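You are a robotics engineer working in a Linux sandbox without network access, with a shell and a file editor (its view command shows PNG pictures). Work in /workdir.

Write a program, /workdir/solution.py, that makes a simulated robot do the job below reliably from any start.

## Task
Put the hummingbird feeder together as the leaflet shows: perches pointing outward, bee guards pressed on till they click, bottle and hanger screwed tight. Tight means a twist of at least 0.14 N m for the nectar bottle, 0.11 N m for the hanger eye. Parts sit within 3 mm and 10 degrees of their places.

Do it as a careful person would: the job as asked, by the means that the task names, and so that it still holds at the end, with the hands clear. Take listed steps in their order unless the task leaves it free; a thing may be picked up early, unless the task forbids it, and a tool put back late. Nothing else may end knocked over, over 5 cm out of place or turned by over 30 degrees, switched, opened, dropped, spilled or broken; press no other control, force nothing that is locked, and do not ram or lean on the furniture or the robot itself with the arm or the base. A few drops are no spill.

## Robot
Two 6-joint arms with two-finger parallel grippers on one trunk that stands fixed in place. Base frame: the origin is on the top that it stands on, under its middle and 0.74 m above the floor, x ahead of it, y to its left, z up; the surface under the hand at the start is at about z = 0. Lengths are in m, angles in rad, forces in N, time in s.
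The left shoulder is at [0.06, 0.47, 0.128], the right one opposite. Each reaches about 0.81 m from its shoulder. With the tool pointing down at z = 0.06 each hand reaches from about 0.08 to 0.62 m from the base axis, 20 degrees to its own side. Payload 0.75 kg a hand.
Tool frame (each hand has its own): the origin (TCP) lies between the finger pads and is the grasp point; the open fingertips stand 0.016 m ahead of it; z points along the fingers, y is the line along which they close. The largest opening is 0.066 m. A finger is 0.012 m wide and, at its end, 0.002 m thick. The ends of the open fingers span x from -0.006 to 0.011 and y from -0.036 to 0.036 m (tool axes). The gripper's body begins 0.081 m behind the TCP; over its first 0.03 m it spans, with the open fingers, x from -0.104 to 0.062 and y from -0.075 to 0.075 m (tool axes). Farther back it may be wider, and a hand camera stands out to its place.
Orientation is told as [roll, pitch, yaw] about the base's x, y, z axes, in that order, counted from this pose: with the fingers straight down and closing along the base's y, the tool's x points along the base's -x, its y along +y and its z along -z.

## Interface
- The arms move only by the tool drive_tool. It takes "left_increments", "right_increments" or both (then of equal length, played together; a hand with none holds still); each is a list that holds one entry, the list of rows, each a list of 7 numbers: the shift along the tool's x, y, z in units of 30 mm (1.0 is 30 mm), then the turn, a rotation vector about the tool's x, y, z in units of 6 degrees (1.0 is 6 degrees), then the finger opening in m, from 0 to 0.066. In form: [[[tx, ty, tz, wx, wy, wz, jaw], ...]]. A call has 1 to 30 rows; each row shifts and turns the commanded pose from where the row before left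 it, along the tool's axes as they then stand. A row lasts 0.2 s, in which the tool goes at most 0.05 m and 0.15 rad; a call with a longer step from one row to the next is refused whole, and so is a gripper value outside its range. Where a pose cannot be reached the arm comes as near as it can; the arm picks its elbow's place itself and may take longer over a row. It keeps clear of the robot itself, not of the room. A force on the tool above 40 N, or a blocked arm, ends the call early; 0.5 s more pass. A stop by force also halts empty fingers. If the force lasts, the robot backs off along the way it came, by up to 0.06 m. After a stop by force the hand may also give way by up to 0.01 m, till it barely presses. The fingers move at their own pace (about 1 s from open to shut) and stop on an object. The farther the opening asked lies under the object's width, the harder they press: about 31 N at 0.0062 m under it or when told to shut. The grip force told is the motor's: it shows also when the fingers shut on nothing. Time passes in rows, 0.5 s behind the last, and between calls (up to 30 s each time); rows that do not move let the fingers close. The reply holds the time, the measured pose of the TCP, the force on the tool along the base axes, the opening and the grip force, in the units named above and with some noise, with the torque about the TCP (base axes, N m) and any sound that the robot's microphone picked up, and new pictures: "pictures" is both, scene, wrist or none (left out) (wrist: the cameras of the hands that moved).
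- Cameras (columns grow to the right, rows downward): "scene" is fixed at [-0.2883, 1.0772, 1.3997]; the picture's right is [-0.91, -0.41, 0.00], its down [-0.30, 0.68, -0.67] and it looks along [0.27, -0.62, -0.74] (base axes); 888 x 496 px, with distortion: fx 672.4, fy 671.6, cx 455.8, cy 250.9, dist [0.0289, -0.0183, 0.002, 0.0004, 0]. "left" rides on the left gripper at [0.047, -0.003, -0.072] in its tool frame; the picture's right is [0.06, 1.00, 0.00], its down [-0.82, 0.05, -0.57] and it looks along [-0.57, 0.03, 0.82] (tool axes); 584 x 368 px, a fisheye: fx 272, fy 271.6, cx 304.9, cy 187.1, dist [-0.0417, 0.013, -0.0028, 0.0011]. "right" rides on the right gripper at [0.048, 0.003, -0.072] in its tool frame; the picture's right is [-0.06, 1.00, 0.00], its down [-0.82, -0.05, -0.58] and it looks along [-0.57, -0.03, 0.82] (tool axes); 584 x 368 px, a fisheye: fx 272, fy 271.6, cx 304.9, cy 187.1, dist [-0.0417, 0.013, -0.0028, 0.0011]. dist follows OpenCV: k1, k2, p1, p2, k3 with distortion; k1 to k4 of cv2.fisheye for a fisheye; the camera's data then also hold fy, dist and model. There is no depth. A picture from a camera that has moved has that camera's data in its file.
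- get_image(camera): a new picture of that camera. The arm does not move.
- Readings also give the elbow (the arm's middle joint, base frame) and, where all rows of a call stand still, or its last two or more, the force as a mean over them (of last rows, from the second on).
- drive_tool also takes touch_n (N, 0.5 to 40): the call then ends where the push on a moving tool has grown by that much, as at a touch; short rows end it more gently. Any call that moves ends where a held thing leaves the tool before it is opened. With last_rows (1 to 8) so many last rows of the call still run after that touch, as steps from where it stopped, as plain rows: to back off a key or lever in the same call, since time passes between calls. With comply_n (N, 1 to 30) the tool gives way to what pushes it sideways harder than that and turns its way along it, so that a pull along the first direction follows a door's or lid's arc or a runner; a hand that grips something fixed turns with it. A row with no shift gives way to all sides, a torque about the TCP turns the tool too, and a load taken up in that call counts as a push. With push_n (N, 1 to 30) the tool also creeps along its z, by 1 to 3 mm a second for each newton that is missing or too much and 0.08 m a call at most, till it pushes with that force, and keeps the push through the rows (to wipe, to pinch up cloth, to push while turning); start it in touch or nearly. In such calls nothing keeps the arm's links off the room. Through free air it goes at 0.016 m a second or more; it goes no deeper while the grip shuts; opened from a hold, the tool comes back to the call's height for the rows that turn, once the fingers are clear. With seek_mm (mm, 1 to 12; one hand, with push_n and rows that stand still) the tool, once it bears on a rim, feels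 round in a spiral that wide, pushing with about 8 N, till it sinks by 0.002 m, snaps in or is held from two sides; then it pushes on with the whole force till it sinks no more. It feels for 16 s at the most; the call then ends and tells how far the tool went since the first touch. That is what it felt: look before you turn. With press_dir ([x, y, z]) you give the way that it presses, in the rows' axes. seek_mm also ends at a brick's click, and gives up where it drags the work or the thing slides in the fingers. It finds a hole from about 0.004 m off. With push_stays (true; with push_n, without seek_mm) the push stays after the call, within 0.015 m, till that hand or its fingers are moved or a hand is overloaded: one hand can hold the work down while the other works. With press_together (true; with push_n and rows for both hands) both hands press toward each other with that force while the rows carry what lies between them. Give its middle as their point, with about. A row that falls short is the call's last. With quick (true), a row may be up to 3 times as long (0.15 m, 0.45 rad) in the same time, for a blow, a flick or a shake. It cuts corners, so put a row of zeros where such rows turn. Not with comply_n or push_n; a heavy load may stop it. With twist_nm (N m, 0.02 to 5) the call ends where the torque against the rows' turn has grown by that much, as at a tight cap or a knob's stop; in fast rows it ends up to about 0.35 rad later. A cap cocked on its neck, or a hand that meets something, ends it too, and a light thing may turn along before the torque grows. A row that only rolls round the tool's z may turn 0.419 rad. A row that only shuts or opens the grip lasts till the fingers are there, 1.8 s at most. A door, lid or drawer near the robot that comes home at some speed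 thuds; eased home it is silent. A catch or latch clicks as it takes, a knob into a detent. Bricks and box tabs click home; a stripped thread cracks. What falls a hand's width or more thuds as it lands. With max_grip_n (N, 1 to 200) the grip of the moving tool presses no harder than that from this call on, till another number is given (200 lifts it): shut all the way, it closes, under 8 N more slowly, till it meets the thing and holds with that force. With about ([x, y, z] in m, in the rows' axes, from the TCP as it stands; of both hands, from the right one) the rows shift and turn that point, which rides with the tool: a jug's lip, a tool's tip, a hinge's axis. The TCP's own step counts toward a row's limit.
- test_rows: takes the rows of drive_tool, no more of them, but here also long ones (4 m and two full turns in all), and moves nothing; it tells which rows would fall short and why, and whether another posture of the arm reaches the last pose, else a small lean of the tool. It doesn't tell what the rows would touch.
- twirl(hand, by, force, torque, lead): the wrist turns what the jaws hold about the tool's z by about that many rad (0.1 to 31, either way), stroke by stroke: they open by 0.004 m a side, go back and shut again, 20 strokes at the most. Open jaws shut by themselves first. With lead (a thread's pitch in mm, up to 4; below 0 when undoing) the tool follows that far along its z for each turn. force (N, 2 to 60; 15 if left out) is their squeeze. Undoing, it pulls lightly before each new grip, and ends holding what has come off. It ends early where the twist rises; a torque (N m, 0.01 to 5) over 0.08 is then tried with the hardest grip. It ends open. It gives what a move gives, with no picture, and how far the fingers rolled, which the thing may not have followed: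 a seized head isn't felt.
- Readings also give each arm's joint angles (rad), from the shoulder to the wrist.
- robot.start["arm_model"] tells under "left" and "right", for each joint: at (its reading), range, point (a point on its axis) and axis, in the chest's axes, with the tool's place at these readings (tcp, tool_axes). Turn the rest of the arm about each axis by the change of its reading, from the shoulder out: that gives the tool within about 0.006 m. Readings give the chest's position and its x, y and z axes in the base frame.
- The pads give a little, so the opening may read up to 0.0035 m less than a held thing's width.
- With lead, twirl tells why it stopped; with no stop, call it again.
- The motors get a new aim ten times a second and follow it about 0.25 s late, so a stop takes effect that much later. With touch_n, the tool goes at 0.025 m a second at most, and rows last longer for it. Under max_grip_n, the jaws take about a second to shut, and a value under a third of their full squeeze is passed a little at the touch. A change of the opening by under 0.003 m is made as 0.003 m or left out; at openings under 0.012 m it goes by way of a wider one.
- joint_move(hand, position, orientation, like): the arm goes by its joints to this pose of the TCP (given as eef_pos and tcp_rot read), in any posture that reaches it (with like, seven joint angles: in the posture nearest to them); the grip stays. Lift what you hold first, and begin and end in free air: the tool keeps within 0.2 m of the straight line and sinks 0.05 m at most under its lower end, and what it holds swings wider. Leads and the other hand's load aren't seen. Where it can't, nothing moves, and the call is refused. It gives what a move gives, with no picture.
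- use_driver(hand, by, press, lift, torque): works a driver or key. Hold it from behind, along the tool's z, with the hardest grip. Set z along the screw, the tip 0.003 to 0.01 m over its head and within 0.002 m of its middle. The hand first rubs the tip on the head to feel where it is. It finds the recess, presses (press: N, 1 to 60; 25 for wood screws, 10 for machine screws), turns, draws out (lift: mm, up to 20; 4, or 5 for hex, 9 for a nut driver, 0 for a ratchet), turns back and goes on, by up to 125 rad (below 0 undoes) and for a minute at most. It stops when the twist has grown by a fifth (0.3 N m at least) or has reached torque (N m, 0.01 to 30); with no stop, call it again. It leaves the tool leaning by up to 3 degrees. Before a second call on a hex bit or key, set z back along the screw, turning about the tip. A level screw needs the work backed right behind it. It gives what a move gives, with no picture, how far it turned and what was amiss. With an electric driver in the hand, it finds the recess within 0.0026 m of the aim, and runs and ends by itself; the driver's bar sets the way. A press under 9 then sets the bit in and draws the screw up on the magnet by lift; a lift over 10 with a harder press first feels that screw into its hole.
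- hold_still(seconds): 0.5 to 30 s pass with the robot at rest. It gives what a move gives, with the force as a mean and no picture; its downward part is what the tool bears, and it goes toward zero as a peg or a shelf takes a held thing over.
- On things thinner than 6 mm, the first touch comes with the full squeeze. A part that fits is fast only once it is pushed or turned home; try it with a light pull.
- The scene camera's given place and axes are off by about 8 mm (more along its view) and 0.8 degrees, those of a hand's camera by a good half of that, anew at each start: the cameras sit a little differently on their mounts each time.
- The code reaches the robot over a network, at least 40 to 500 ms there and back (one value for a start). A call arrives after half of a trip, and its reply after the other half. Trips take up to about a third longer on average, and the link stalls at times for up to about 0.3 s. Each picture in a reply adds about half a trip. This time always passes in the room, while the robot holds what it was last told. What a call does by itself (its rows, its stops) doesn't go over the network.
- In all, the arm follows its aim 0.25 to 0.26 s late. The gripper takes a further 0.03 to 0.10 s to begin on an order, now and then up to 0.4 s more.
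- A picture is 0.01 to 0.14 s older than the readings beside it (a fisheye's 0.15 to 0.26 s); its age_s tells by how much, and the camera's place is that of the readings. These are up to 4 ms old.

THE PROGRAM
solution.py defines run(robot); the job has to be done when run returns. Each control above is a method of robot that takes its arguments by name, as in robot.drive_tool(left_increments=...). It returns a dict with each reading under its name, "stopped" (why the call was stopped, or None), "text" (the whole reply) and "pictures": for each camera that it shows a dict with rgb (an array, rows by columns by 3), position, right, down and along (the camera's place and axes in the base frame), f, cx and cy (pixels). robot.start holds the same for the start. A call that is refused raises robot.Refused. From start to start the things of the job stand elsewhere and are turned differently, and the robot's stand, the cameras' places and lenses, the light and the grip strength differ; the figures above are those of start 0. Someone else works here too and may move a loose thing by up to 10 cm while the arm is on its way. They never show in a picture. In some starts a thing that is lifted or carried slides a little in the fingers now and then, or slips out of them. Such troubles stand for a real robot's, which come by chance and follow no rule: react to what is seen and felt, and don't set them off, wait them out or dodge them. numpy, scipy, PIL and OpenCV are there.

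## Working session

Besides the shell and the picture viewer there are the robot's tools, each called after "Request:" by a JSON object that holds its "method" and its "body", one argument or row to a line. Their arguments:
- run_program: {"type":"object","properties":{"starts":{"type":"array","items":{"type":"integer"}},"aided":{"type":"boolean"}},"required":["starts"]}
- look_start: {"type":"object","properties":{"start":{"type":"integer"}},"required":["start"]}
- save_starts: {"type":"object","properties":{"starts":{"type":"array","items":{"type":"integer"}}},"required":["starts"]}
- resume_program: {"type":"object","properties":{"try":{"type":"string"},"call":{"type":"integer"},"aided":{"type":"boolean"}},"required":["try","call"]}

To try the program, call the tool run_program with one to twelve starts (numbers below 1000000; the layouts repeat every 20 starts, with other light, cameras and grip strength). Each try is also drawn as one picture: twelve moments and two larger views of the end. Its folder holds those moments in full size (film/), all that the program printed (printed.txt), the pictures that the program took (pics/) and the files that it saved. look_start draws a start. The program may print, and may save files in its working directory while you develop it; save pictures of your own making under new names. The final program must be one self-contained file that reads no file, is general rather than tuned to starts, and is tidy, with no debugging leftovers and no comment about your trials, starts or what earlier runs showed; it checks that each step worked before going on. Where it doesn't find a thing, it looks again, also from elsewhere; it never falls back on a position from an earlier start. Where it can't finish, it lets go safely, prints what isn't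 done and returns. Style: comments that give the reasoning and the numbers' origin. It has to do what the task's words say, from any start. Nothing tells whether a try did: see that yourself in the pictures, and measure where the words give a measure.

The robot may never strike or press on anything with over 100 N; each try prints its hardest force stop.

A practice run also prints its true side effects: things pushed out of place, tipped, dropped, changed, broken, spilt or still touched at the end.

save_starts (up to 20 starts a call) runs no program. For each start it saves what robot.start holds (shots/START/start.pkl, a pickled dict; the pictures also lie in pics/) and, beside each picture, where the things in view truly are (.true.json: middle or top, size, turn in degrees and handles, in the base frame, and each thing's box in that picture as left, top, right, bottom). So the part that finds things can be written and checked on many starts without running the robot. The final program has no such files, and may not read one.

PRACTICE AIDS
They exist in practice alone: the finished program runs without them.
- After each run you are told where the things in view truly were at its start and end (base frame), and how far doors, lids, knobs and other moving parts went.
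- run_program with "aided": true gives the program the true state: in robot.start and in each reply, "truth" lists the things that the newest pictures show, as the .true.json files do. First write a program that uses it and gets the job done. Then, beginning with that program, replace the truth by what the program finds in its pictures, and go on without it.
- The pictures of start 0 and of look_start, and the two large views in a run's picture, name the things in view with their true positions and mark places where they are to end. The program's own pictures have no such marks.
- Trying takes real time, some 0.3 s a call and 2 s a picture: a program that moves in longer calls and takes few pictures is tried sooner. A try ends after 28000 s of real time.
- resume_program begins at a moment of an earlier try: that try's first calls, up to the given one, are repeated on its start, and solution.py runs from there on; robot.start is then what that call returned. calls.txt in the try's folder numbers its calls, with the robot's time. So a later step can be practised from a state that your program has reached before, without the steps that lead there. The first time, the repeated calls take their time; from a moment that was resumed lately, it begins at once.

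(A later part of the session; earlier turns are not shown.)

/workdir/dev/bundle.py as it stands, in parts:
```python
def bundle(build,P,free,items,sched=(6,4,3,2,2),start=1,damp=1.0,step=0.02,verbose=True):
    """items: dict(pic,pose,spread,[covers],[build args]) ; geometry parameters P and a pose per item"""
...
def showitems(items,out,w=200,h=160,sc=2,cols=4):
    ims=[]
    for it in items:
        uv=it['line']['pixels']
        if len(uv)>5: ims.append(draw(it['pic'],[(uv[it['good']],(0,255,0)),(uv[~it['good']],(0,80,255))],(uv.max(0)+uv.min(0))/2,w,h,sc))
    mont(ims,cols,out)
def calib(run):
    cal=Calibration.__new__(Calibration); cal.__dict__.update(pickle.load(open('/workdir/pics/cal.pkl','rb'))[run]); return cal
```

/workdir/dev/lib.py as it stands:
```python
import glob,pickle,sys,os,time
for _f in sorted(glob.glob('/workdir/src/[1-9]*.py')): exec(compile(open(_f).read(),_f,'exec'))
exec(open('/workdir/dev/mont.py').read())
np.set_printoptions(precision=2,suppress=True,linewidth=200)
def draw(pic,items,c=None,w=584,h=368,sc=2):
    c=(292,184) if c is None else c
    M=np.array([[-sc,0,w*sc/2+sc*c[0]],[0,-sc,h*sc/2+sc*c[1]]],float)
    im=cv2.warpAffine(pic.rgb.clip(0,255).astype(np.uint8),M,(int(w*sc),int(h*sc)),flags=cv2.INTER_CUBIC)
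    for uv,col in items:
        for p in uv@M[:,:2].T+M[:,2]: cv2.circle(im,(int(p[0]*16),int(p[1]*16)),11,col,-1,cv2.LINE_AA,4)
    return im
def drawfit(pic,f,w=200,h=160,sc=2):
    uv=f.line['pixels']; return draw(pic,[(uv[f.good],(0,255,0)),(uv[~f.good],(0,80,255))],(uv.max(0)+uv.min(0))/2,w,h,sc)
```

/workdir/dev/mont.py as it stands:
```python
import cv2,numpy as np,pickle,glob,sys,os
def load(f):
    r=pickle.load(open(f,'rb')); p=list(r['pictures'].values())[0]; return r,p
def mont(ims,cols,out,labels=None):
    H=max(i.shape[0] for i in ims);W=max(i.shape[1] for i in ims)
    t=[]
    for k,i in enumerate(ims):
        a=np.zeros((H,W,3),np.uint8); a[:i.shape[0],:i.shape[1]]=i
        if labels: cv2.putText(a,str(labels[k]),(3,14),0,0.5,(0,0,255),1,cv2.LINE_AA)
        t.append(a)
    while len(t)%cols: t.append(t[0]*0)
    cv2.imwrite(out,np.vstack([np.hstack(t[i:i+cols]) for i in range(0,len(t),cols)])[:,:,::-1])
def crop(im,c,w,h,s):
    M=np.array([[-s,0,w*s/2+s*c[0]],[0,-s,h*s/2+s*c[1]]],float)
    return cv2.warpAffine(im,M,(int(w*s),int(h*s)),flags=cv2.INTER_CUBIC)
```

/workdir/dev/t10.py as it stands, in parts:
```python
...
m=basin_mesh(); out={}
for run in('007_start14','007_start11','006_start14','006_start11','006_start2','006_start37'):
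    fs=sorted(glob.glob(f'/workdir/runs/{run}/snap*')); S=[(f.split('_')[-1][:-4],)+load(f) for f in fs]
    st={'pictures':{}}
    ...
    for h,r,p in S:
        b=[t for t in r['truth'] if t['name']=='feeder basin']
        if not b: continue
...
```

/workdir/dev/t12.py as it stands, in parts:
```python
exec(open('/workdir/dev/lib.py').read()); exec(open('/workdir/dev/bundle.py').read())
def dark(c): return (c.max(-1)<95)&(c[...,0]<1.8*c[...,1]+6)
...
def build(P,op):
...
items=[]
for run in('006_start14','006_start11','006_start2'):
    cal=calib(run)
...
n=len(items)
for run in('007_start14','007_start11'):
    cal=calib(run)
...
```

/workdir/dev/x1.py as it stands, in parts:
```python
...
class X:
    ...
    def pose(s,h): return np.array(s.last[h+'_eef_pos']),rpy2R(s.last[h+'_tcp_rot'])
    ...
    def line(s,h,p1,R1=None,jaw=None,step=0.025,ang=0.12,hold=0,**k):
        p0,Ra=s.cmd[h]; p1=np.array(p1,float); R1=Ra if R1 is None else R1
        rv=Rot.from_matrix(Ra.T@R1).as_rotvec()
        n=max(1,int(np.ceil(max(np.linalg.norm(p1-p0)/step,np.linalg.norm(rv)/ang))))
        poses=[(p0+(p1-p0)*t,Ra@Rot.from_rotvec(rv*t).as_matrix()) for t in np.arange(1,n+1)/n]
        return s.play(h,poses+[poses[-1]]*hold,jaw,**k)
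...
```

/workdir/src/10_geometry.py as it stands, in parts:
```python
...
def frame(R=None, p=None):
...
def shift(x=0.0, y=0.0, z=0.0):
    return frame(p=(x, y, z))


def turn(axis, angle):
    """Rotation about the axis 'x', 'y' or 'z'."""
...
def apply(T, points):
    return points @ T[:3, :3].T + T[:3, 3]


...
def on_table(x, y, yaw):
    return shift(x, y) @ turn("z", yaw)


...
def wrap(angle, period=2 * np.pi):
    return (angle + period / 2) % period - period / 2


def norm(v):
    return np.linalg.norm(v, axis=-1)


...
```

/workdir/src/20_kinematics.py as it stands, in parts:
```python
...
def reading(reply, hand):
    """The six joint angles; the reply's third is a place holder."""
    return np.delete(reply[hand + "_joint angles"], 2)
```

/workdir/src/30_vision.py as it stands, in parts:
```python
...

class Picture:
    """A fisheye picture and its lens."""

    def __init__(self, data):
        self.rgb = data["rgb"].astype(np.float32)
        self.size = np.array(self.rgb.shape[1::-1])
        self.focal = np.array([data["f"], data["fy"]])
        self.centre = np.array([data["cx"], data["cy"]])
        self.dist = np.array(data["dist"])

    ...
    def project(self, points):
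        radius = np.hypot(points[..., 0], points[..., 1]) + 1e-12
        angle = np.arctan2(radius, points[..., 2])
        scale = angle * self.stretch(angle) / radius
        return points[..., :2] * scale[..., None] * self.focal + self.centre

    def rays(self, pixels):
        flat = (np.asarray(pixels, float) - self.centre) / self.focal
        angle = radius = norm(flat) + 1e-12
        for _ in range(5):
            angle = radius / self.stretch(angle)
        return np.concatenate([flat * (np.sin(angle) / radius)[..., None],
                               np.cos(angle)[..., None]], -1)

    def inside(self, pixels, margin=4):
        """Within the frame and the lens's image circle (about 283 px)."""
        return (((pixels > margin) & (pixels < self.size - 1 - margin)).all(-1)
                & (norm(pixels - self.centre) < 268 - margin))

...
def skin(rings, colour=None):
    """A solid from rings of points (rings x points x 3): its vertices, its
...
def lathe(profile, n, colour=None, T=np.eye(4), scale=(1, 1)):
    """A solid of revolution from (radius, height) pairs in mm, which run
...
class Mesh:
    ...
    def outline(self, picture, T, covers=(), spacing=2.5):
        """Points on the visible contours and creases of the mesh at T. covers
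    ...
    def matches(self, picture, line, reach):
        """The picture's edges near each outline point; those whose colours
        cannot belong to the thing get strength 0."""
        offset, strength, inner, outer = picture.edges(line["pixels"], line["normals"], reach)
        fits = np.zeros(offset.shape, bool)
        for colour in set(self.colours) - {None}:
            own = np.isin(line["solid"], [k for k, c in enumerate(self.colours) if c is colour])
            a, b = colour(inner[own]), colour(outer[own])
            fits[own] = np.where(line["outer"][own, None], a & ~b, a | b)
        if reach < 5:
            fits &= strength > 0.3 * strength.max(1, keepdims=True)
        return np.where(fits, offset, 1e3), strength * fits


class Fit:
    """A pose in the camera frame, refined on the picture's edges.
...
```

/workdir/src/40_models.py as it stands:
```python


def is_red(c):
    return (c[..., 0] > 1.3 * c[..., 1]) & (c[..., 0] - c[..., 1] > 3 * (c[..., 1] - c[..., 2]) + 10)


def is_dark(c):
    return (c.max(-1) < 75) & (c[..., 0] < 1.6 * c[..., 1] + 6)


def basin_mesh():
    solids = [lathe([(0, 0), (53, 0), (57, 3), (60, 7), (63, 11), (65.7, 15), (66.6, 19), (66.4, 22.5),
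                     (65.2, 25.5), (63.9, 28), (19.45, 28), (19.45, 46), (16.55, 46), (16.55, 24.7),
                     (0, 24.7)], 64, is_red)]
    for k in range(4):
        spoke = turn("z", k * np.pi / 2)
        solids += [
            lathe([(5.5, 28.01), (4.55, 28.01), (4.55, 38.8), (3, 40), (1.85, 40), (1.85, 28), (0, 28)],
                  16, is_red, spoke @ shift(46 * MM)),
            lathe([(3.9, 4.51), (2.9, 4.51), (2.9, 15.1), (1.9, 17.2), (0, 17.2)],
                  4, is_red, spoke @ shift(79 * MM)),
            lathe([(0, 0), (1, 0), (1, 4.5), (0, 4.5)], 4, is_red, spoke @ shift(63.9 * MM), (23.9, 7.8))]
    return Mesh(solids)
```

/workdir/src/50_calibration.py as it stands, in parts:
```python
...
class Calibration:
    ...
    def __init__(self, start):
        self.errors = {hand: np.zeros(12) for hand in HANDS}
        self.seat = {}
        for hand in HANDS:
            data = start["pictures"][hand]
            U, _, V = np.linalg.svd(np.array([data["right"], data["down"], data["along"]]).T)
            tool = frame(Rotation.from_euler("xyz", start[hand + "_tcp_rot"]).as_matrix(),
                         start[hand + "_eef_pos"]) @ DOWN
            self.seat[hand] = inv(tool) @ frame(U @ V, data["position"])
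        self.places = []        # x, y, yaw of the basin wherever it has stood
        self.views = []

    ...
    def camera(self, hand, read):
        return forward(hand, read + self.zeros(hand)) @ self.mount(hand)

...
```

View /workdir/pics/a.png

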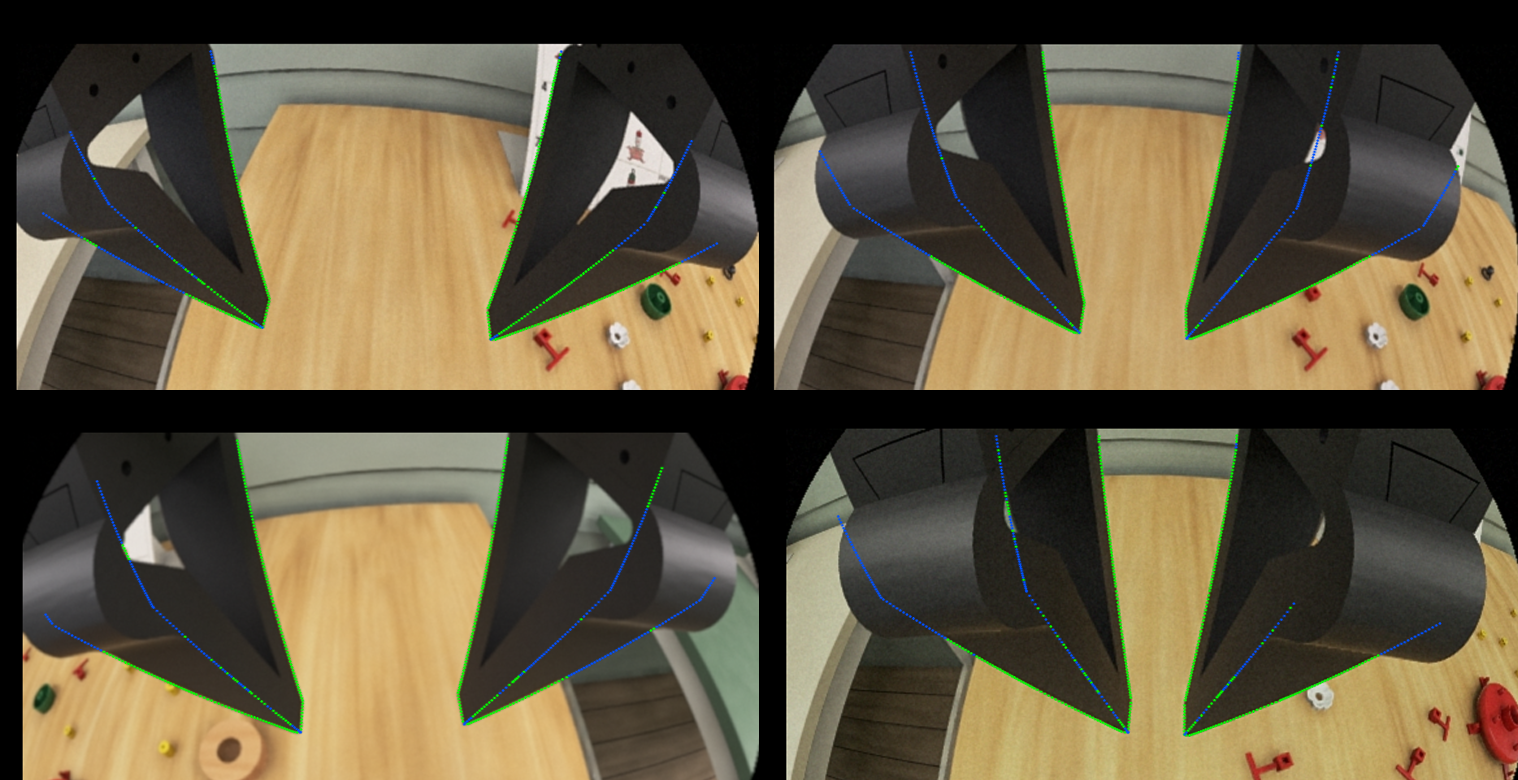

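View /workdir/pics/b.png

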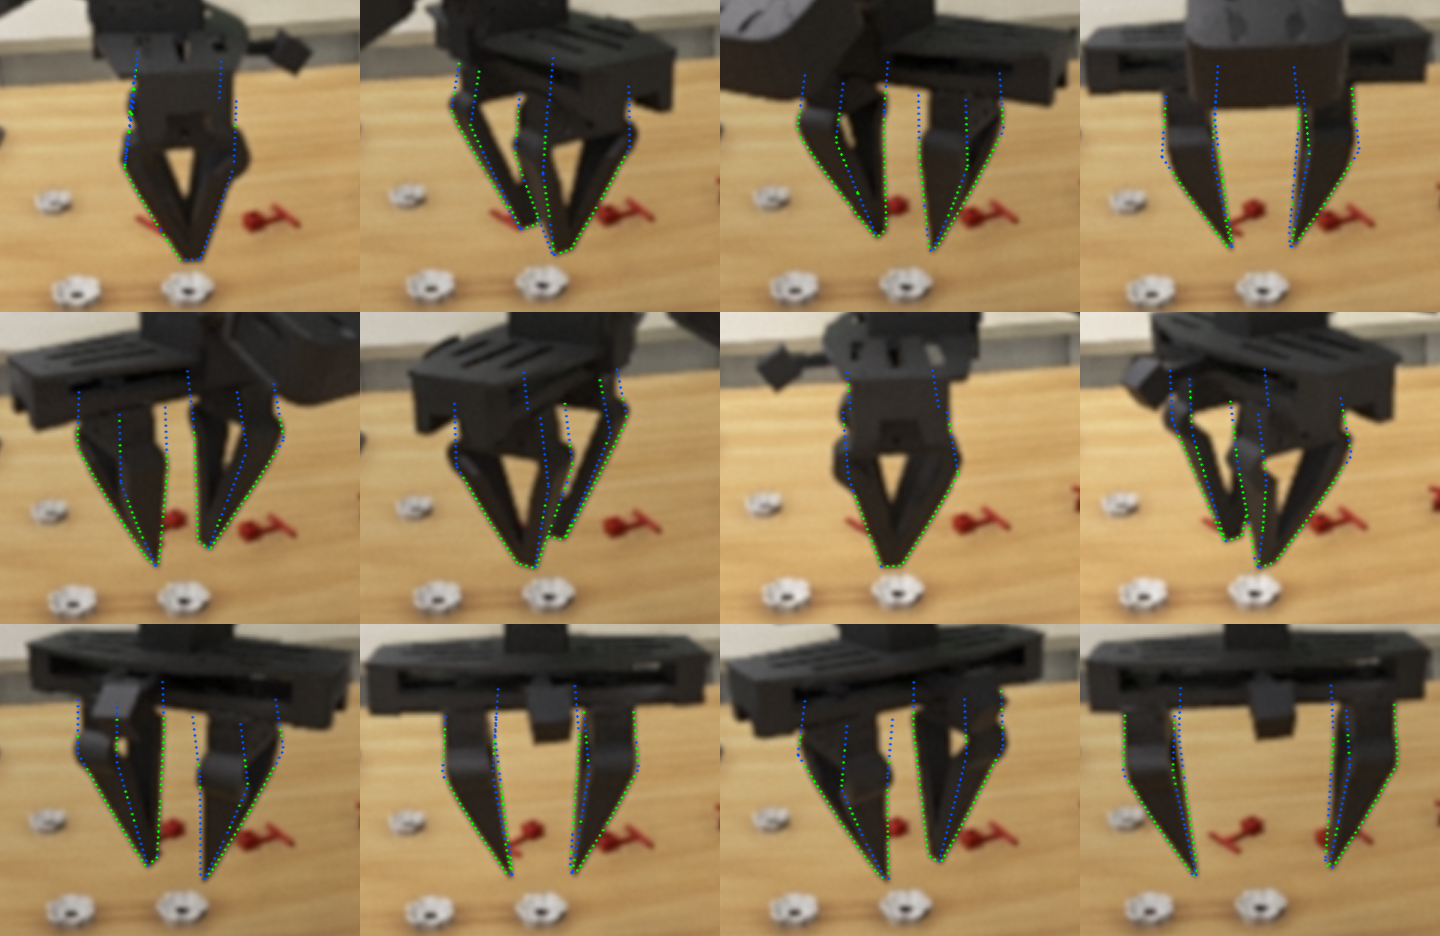

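```bash
cd /workdir
cat > dev/t13.py <<'E'
exec(open('/workdir/dev/lib.py').read()); import json
cols={'feeder basin':(255,0,0),'feeder perch':(255,0,255),'feeder flower':(0,200,255),'bee guard':(255,200,0),'ant moat':(0,160,0),'hanger eye':(0,0,0),'bottle drying block':(140,70,20),'nectar bottle':(120,120,255)}
im=np.full((800,1500,3),255,np.uint8); ims=[]; W=[]
for s in range(20):
  for h in HANDS:
    rgb=cv2.imread(f'shots/{s}/pics/000_{h}.png')[:,:,::-1].astype(float)+2; tr=json.load(open(f'shots/{s}/pics/000_{h}.true.json'))['things']
    px=rgb[10:170,150:450].reshape(-1,3); a=np.log(px[:,0]/px[:,1]); b=np.log(px[:,2]/px[:,1]); ok=(a>.05)&(a<.4)&(b<-.25)&(b>-.9)&(px[:,0]>110); w=np.median(px[ok],0); W.append(w)
    def put(px,c):
        q=px/w; a=np.log(q[:,0]/q[:,1]); b=np.log(q[:,2]/q[:,1]); g=np.log(q[:,1])
        for x,y,z in zip(a,b,g): cv2.circle(im,(int(350+x*200),int(400-y*250)),1,c,-1); cv2.circle(im,(int(1300+z*200),int(400-y*250)),1,c,-1)
    for t in tr:
        if 'box' not in t: continue
        l,u,r,d=t['box']
        if d>150 and not(230<l and r<380): continue
        if r-l<8 or d-u<8: continue
        if t['name'] in('feeder perch','hanger eye'):
            p=rgb[u:d,l:r].reshape(-1,3); p=p[np.argsort(p[:,1])[:len(p)//8]]
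        else: p=rgb[u+(d-u)//4:d-(d-u)//4,l+(r-l)//4:r-(r-l)//4].reshape(-1,3)
        if len(p): put(p[np.random.randint(len(p),size=25)],cols[t['name']])
    put(px[np.random.randint(len(px),size=60)],(150,150,150))
    if h=='right' : ims.append(crop((rgb-2).astype(np.uint8),(292,184),584,368,.64))
for v in np.arange(-1.5,1.6,.5):
    cv2.line(im,(0,int(400-v*250)),(1500,int(400-v*250)),(220,220,220)); cv2.putText(im,str(v),(0,int(400-v*250)),0,.5,0); cv2.line(im,(int(350+v*200),0),(int(350+v*200),800),(220,220,220)); cv2.line(im,(int(1300+v*200),0),(int(1300+v*200),800),(220,220,220))
cv2.imwrite('pics/a.png',im[:,:,::-1]); W=np.array(W); print(W.min(0),W.max(0),np.log(W[:,0]/W[:,1]).std(),np.log(W[:,2]/W[:,1]).std(),np.median(W,0)); mont(ims,4,'pics/b.png',range(20))
E
python3 dev/t13.py
```

```text
[111. 102.  73.] [225. 187. 124.] 0.04100611074938856 0.03804526263659458 [194.  159.5 102.5]
```

View /workdir/pics/a.png

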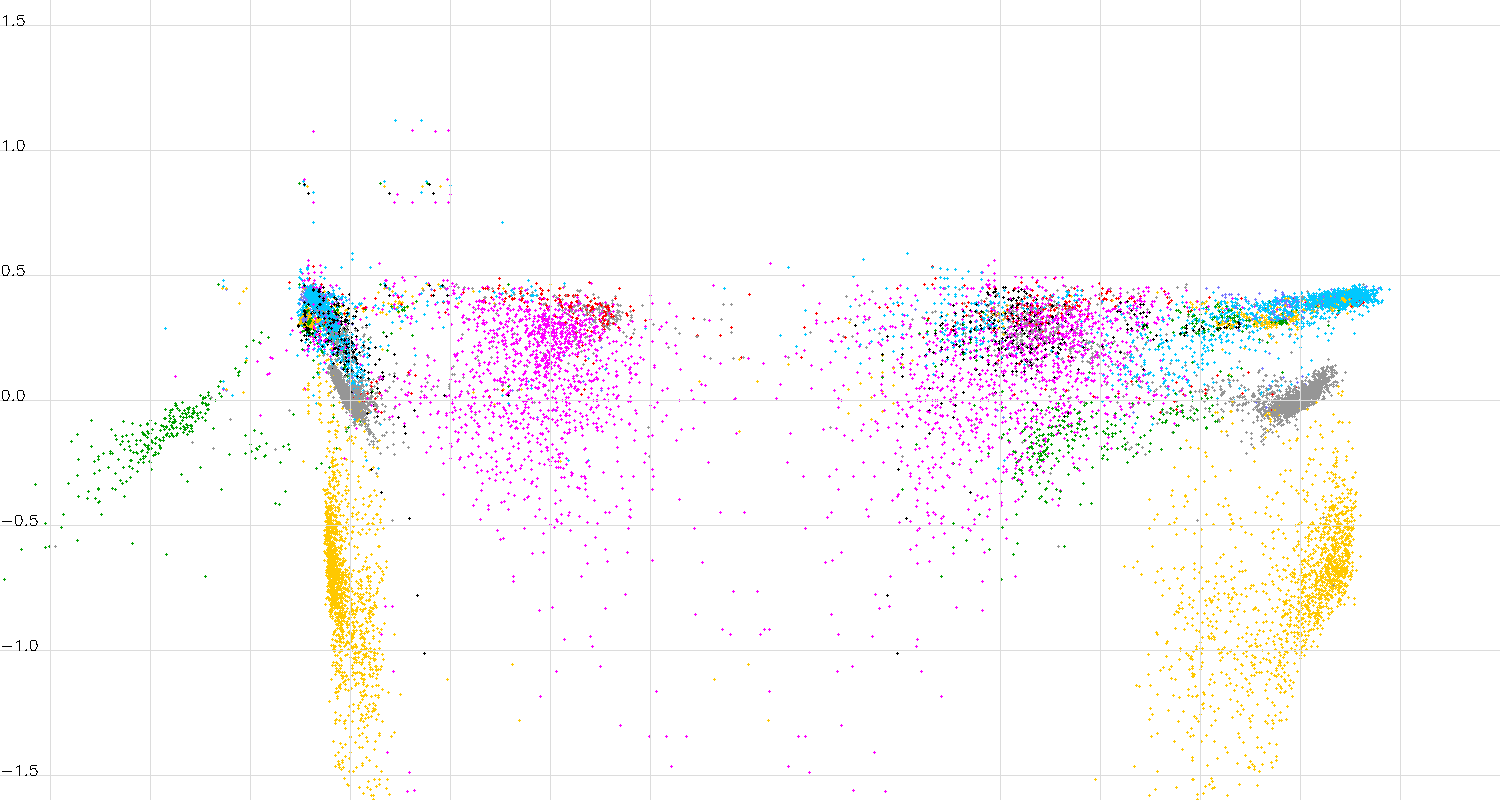

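View /workdir/pics/b.png

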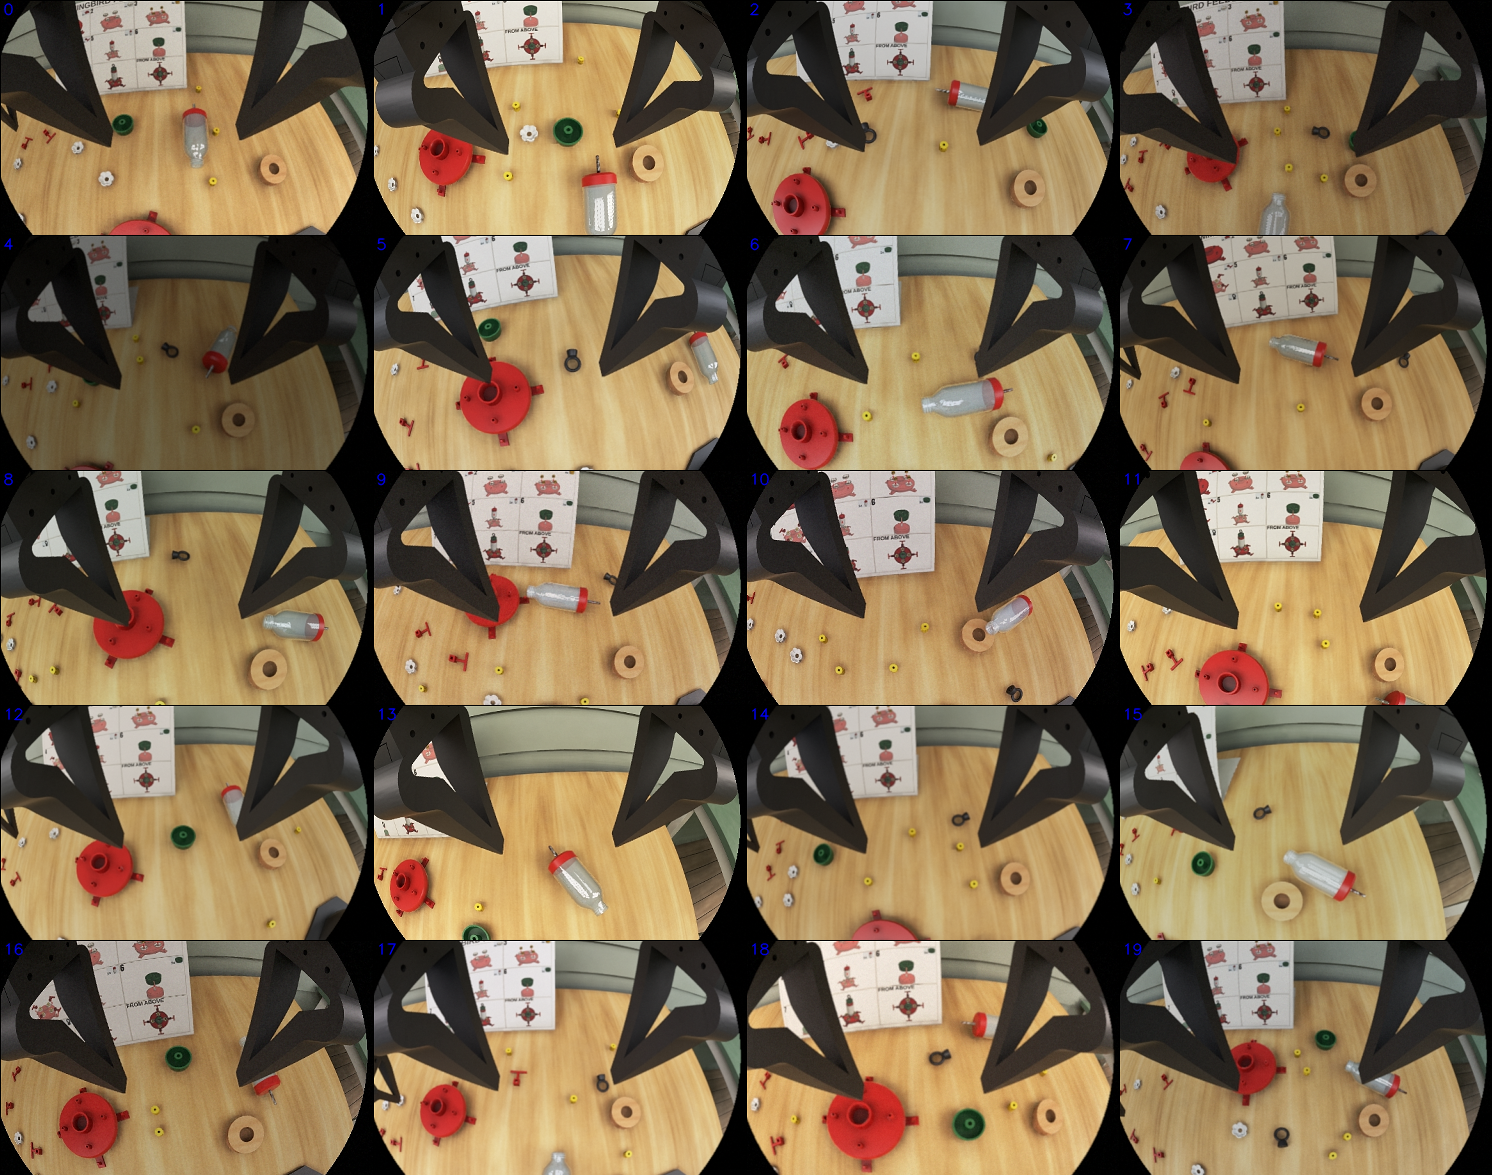

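```bash
cd /workdir; python3 - <<'E'
import re
s=open('src/30_vision.py').read()
s=s.replace('''        self.rgb = data["rgb"].astype(np.float32)
        self.size''','''        # Exposure and colour cast differ from camera to camera, so the picture
        # is scaled till the table top, its commonest warm colour, reads WOOD.
        rgb = data["rgb"].astype(np.float32)
        r, g, b = np.moveaxis(rgb[::3, ::3], 2, 0)
        warm = (r > 1.03 * g) & (r < 1.45 * g) & (b < 0.78 * g) & (b > 0.45 * g) & (g > 45)
        level = np.percentile(rgb[::3, ::3][warm], 60, axis=0) if warm.sum() > 500 else WOOD
        self.rgb = (rgb * WOOD / level).astype(np.float32)
        self.size''')
s=s.replace('''class Picture:''','''WOOD = np.array([197.0, 163.0, 106.0])


# How much a colour is that of a part: about 0 for the wood, 1 for the part.

def red(c):
    return (c[..., 0] - 2 * c[..., 1] + c[..., 2]) / (c.sum(-1) + 30) / 0.28


def yellow(c):
    return ((c[..., :2].min(-1) - c[..., 2]) / (c.sum(-1) + 30) - 0.12) / 0.15


def white(c):
    return np.minimum((c[..., 2] / (c.sum(-1) + 1) - 0.228) / 0.085, (c[..., 1] - 50) / 60)


def green(c):
    return (c[..., 1] - c[..., 0]) / (c.sum(-1) + 30) / 0.18


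def black(c):
    return (125 - c.max(-1)) / 75 - np.maximum(np.maximum(green(c), red(c)) - 0.3, 0)


class Picture:''')
s=s.replace('''a & ~b, a | b)''','''(a > 0.35) & (a > b + 0.15),
                                 np.maximum(a, b) > 0.35)''')
open('src/30_vision.py','w').write(s)
s=open('src/40_models.py').read()
s=s[s.index('def basin_mesh'):].replace('is_red','red')
open('src/40_models.py','w').write('\n\n'+s)
E
cat > dev/parts0.py <<'E'
def O(P): return type('o',(),P)
def rod(a,b,r,colour,n=12,tip=0.0):
    a,b=np.array(a,float),np.array(b,float); L=norm(b-a); z=(b-a)/L; x=np.cross([0,0,1.],z); x/=norm(x)
    return lathe([(0,0),(r-tip,0),(r,tip+.01),(r,L-tip-.01),(r-tip,L),(0,L)],n,colour,frame(np.c_[x,np.cross(z,x),z],a*MM))
def flower(P):
    g=O(P); a=np.arange(48)*2*np.pi/48; f=wrap(a,np.pi/3)
    def ring(tip,valley,z):
        c=(tip*tip-valley*valley)/(2*(tip-valley*np.cos(np.pi/6))); r=c*np.cos(f)+np.sqrt((tip-c)**2-(c*np.sin(f))**2)
        return np.c_[r*np.cos(a),r*np.sin(a),z+0*a]
    return Mesh([skin(MM*np.array([ring(g.h,g.h,0),ring(g.t0,g.v0,0),ring(g.t1,g.v1,g.z),ring(g.t2,g.v2,g.z),ring(g.f,g.f,g.zf),ring(g.h,g.h,g.zf),ring(g.h,g.h,0)]),white)])
def guard(P):
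    g=O(P); return Mesh([lathe([(0,0),(g.r0,0),(g.r1,g.z),(g.h,g.z),(g.h,8),(0,8)],32,yellow)])
def moat(P):
    g=O(P); return Mesh([lathe([(g.h,0),(g.r0,0),(g.r1,g.z),(g.r2,g.z),(g.r3,g.zf),(g.b,g.zf),(g.b,g.zb),(g.h,g.zb),(g.h,0)],48,green)])
def perch(P):
    g=O(P); return Mesh([lathe([(g.h,0),(g.w,0),(g.w,g.z),(g.h,g.z),(g.h,0)],4,red),rod((5,0,g.zs),(g.L,0,g.zs),g.r,red),rod((g.L,-g.B,g.zb),(g.L,g.B,g.zb),g.rb,red,tip=g.tip)])
def eye(P):
    g=O(P); a=np.arange(13)*2*np.pi/12
    return Mesh([lathe([(0,8),(g.h,8),(g.h,0),(g.r0,0),(g.r1,g.z),(0,g.z)],32,black),lathe(np.c_[g.R+g.t*np.cos(a),g.t*np.sin(a)],36,black,shift(z=g.c*MM)@turn('x',np.pi/2))])
def anyc(c): return np.ones(c.shape[:-1])
def bottle(P):
    g=O(P); return Mesh([lathe([(0,g.z0),(g.r0,g.z0),(g.r1,g.z1),(g.r2,g.z2),(g.r3,g.z3),(0,g.z3)],48,red),
        lathe([(0,g.z3),(g.s,g.z3),(g.s,g.zs),(0,g.zs)],12,steel),
        lathe([(0,0),(g.n,0),(g.n,g.zn),(g.s1,g.zn+6),(g.s2,g.zn+12),(g.s3,g.zn+18),(g.b,g.zn+26),(g.b,g.z0),(0,g.z0)],36,white)])
def steel(c): return np.maximum(white(c),black(c))
G={'feeder flower':(flower,dict(h=5.3,t0=14.8,v0=12.3,t1=16.5,v1=13.7,z=10,t2=15.2,v2=12.4,f=8.5,zf=2),white),
 'bee guard':(guard,dict(r0=8,r1=8,z=15,h=2.2),yellow),
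 'ant moat':(moat,dict(h=3.5,r0=23.5,r1=27.5,z=24,r2=25,r3=21.5,zf=3,b=7.5,zb=24),green),
 'feeder perch':(perch,dict(h=3.3,w=6.5,z=13,zs=2.6,zb=2.6,L=31,r=2.6,rb=2.6,B=21,tip=1),red),
 'hanger eye':(eye,dict(h=3.2,r0=10.5,r1=7.5,z=14,R=13.7,t=2.8,c=26.5),black),
 'nectar bottle':(bottle,dict(z0=112,r0=29,r1=29,z1=126,r2=26.5,z2=131,r3=22,z3=133,s=3,zs=164,n=14,zn=18,s1=19,s2=23,s3=25.5,b=26.5),red)}
def rest(name):
    if name=='hanger eye': return shift(z=10.3*MM)@turn('y',100*DEG)@turn('z',np.pi/2)
    if name=='nectar bottle': return shift(z=28*MM)@turn('y',89*DEG)@shift(z=-120*MM)
    return np.eye(4)
def coarse(m,pic,cam,blob,R,period,height):
    """candidates on the table for the blob"""
    v,u=np.nonzero(blob); mid=np.array([u.min()+u.max(),v.min()+v.max()])/2
    dt=cv2.distanceTransform(1-cv2.morphologyEx(blob.astype(np.uint8),cv2.MORPH_GRADIENT,np.ones((2,2))),cv2.DIST_L2,3)
    def ground(uv):
        d=cam[:3,:3]@pic.rays(uv); return cam[:3,3]+d*(height-cam[2,3])/d[2]
    out=[]; own=np.array([c is m.colours[0] for c in m.colours])
    for yaw in np.arange(0,period,10*DEG):
        T=on_table(*ground(mid)[:2],yaw)@R
        V=m.vertices[m.faces[own[m.solid_of]].ravel()]
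        for _ in range(2):
            uv=pic.project(apply(inv(cam)@T,V)); T=frame(p=ground(mid)-ground((uv.min(0)+uv.max(0))/2))@T
        l=m.outline(pic,inv(cam)@T); k=l['outer']&own[l['solid']]
        if k.sum()>5: z=np.round(l['pixels'][k]).astype(int); out.append((np.minimum(dt[z[:,1],z[:,0]],6).mean(),T))
    return sorted(out,key=lambda o:o[0])
E
cat > dev/t14.py <<'E'
exec(open('/workdir/dev/lib.py').read()); exec(open('/workdir/dev/bundle.py').read()); exec(open('/workdir/dev/parts0.py').read())
name=[k for k in G if sys.argv[1] in k][0]; build,P,col=G[name]; m=build(P); items=[]; fixed=sys.argv[2:]
period={'feeder flower':np.pi/3,'bee guard':.1,'ant moat':.1}.get(name,2*np.pi)
def add(pic,cam,c,spread,rad):
    uv=pic.project(apply(inv(cam),np.array(c))); 
    if not pic.inside(uv,25) or (uv[1]>135 and not 245<uv[0]<365): return
    n,lab,st,cen=cv2.connectedComponentsWithStats((col(pic.rgb)>.5).astype(np.uint8))
    d=norm(cen-uv)+1e3*(st[:,4]<60)+1e3*(st[:,4]>15000); k=d.argmin()
    if d[k]>rad: return
    C=coarse(m,pic,cam,lab==k,rest(name),period,c[2])
    F=[Fit(m,pic,inv(cam)@T,spread,axes=inv(T)) for e,T in C[:2]]
    if not F: return
    f=max(F,key=lambda f:f.share); 
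    if f.share>.45: items.append(dict(pic=pic,pose=f.pose,guess=f.pose if spread[2]>1e-3 else inv(cam)@C[F.index(f)][1],spread=spread,d=norm(f.pose[:3,3])))
for f in sorted(glob.glob(f'/workdir/runs/003_start0/snap*{sys.argv[1]}*')):
    r,p=load(f); pic=Picture(p); cam=frame(np.array([p['right'],p['down'],p['along']]).T,p['position']); U,_,V=np.linalg.svd(cam[:3,:3]); cam[:3,:3]=U@V
    t=min((t for t in r['truth'] if t['name']==name),key=lambda t:norm(pic.project(apply(inv(cam),np.array(t['centre'])))-[305,187]))
    add(pic,cam,t['centre'],[.02,.02,.02,.1,.1,.3],110)
n=len(items)
for run in('006_start14','006_start11','006_start2','006_start37','007_start14','007_start11'):
    cal=calib(run)
    for f in sorted(glob.glob(f'/workdir/runs/{run}/snap*')):
        r,p=load(f); h=f.split('_')[-1][:-4]; cam=cal.camera(h,reading(r,h)); pic=None
        for t in r['truth']:
            if t['name']==name and norm(cam[:3,3]-t['centre'])<(.21 if 'bottle' not in name else .3):
                pic=pic or Picture(p); add(pic,cam,t['centre'],[.01,.01,5e-4,4e-3,4e-3,.3] if name not in('hanger eye','nectar bottle') else [5e-4,.01,.01,.3,.03,.03] if 'bottle' in name else [.01,5e-4,.01,.03,.3,.03],25 if 'bottle' not in name else 70)
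items[n:]=sorted(items[n:],key=lambda i:i['d'])[:50]; print(name,n,len(items),[round(i['d'],2) for i in items[::5]])
P=bundle(build,P,[k for k in P if k not in fixed],items,(4,3,2,2,1.5,1.5),0,verbose=False)
showitems(items[:8],f'/workdir/pics/{sys.argv[1]}.png',*((130,110,2.9) if 'bottle' not in name else (290,220,1.3)))
E
for p in flower guard moat perch; do python3 dev/t14.py $p; done; python3 -c "
import cv2,numpy as np
cv2.imwrite('pics/a.png',np.vstack([cv2.imread(f'pics/{p}.png')[:319] for p in('flower','guard','moat','perch')]))"
```

```text
feeder flower 2 5 [np.float64(0.12)]
{'h': 4.99, 't0': 15.87, 'v0': 12.91, 't1': 17.24, 'v1': 14.11, 'z': 9.81, 't2': 16.42, 'v2': 12.79, 'f': 7.42, 'zf': 4.53}
bee guard 2 7 [np.float64(0.13), np.float64(0.21)]
{'r0': 7.89, 'r1': 7.6, 'z': 13.56, 'h': 2.06}
ant moat 0 1 [np.float64(0.2)]
{'h': 3.95, 'r0': 20.49, 'r1': 26.65, 'z': 25.34, 'r2': 23.6, 'r3': 22.82, 'zf': 1.84, 'b': 7.65, 'zb': 22.86}
feeder perch 4 20 [np.float64(0.12), np.float64(0.18), np.float64(0.2), np.float64(0.21)]
{'h': 3.21, 'w': 6.91, 'z': 12.84, 'zs': 2.68, 'zb': 2.76, 'L': 29.92, 'r': 3.27, 'rb': 3.05, 'B': 20.7, 'tip': 1.25}
```

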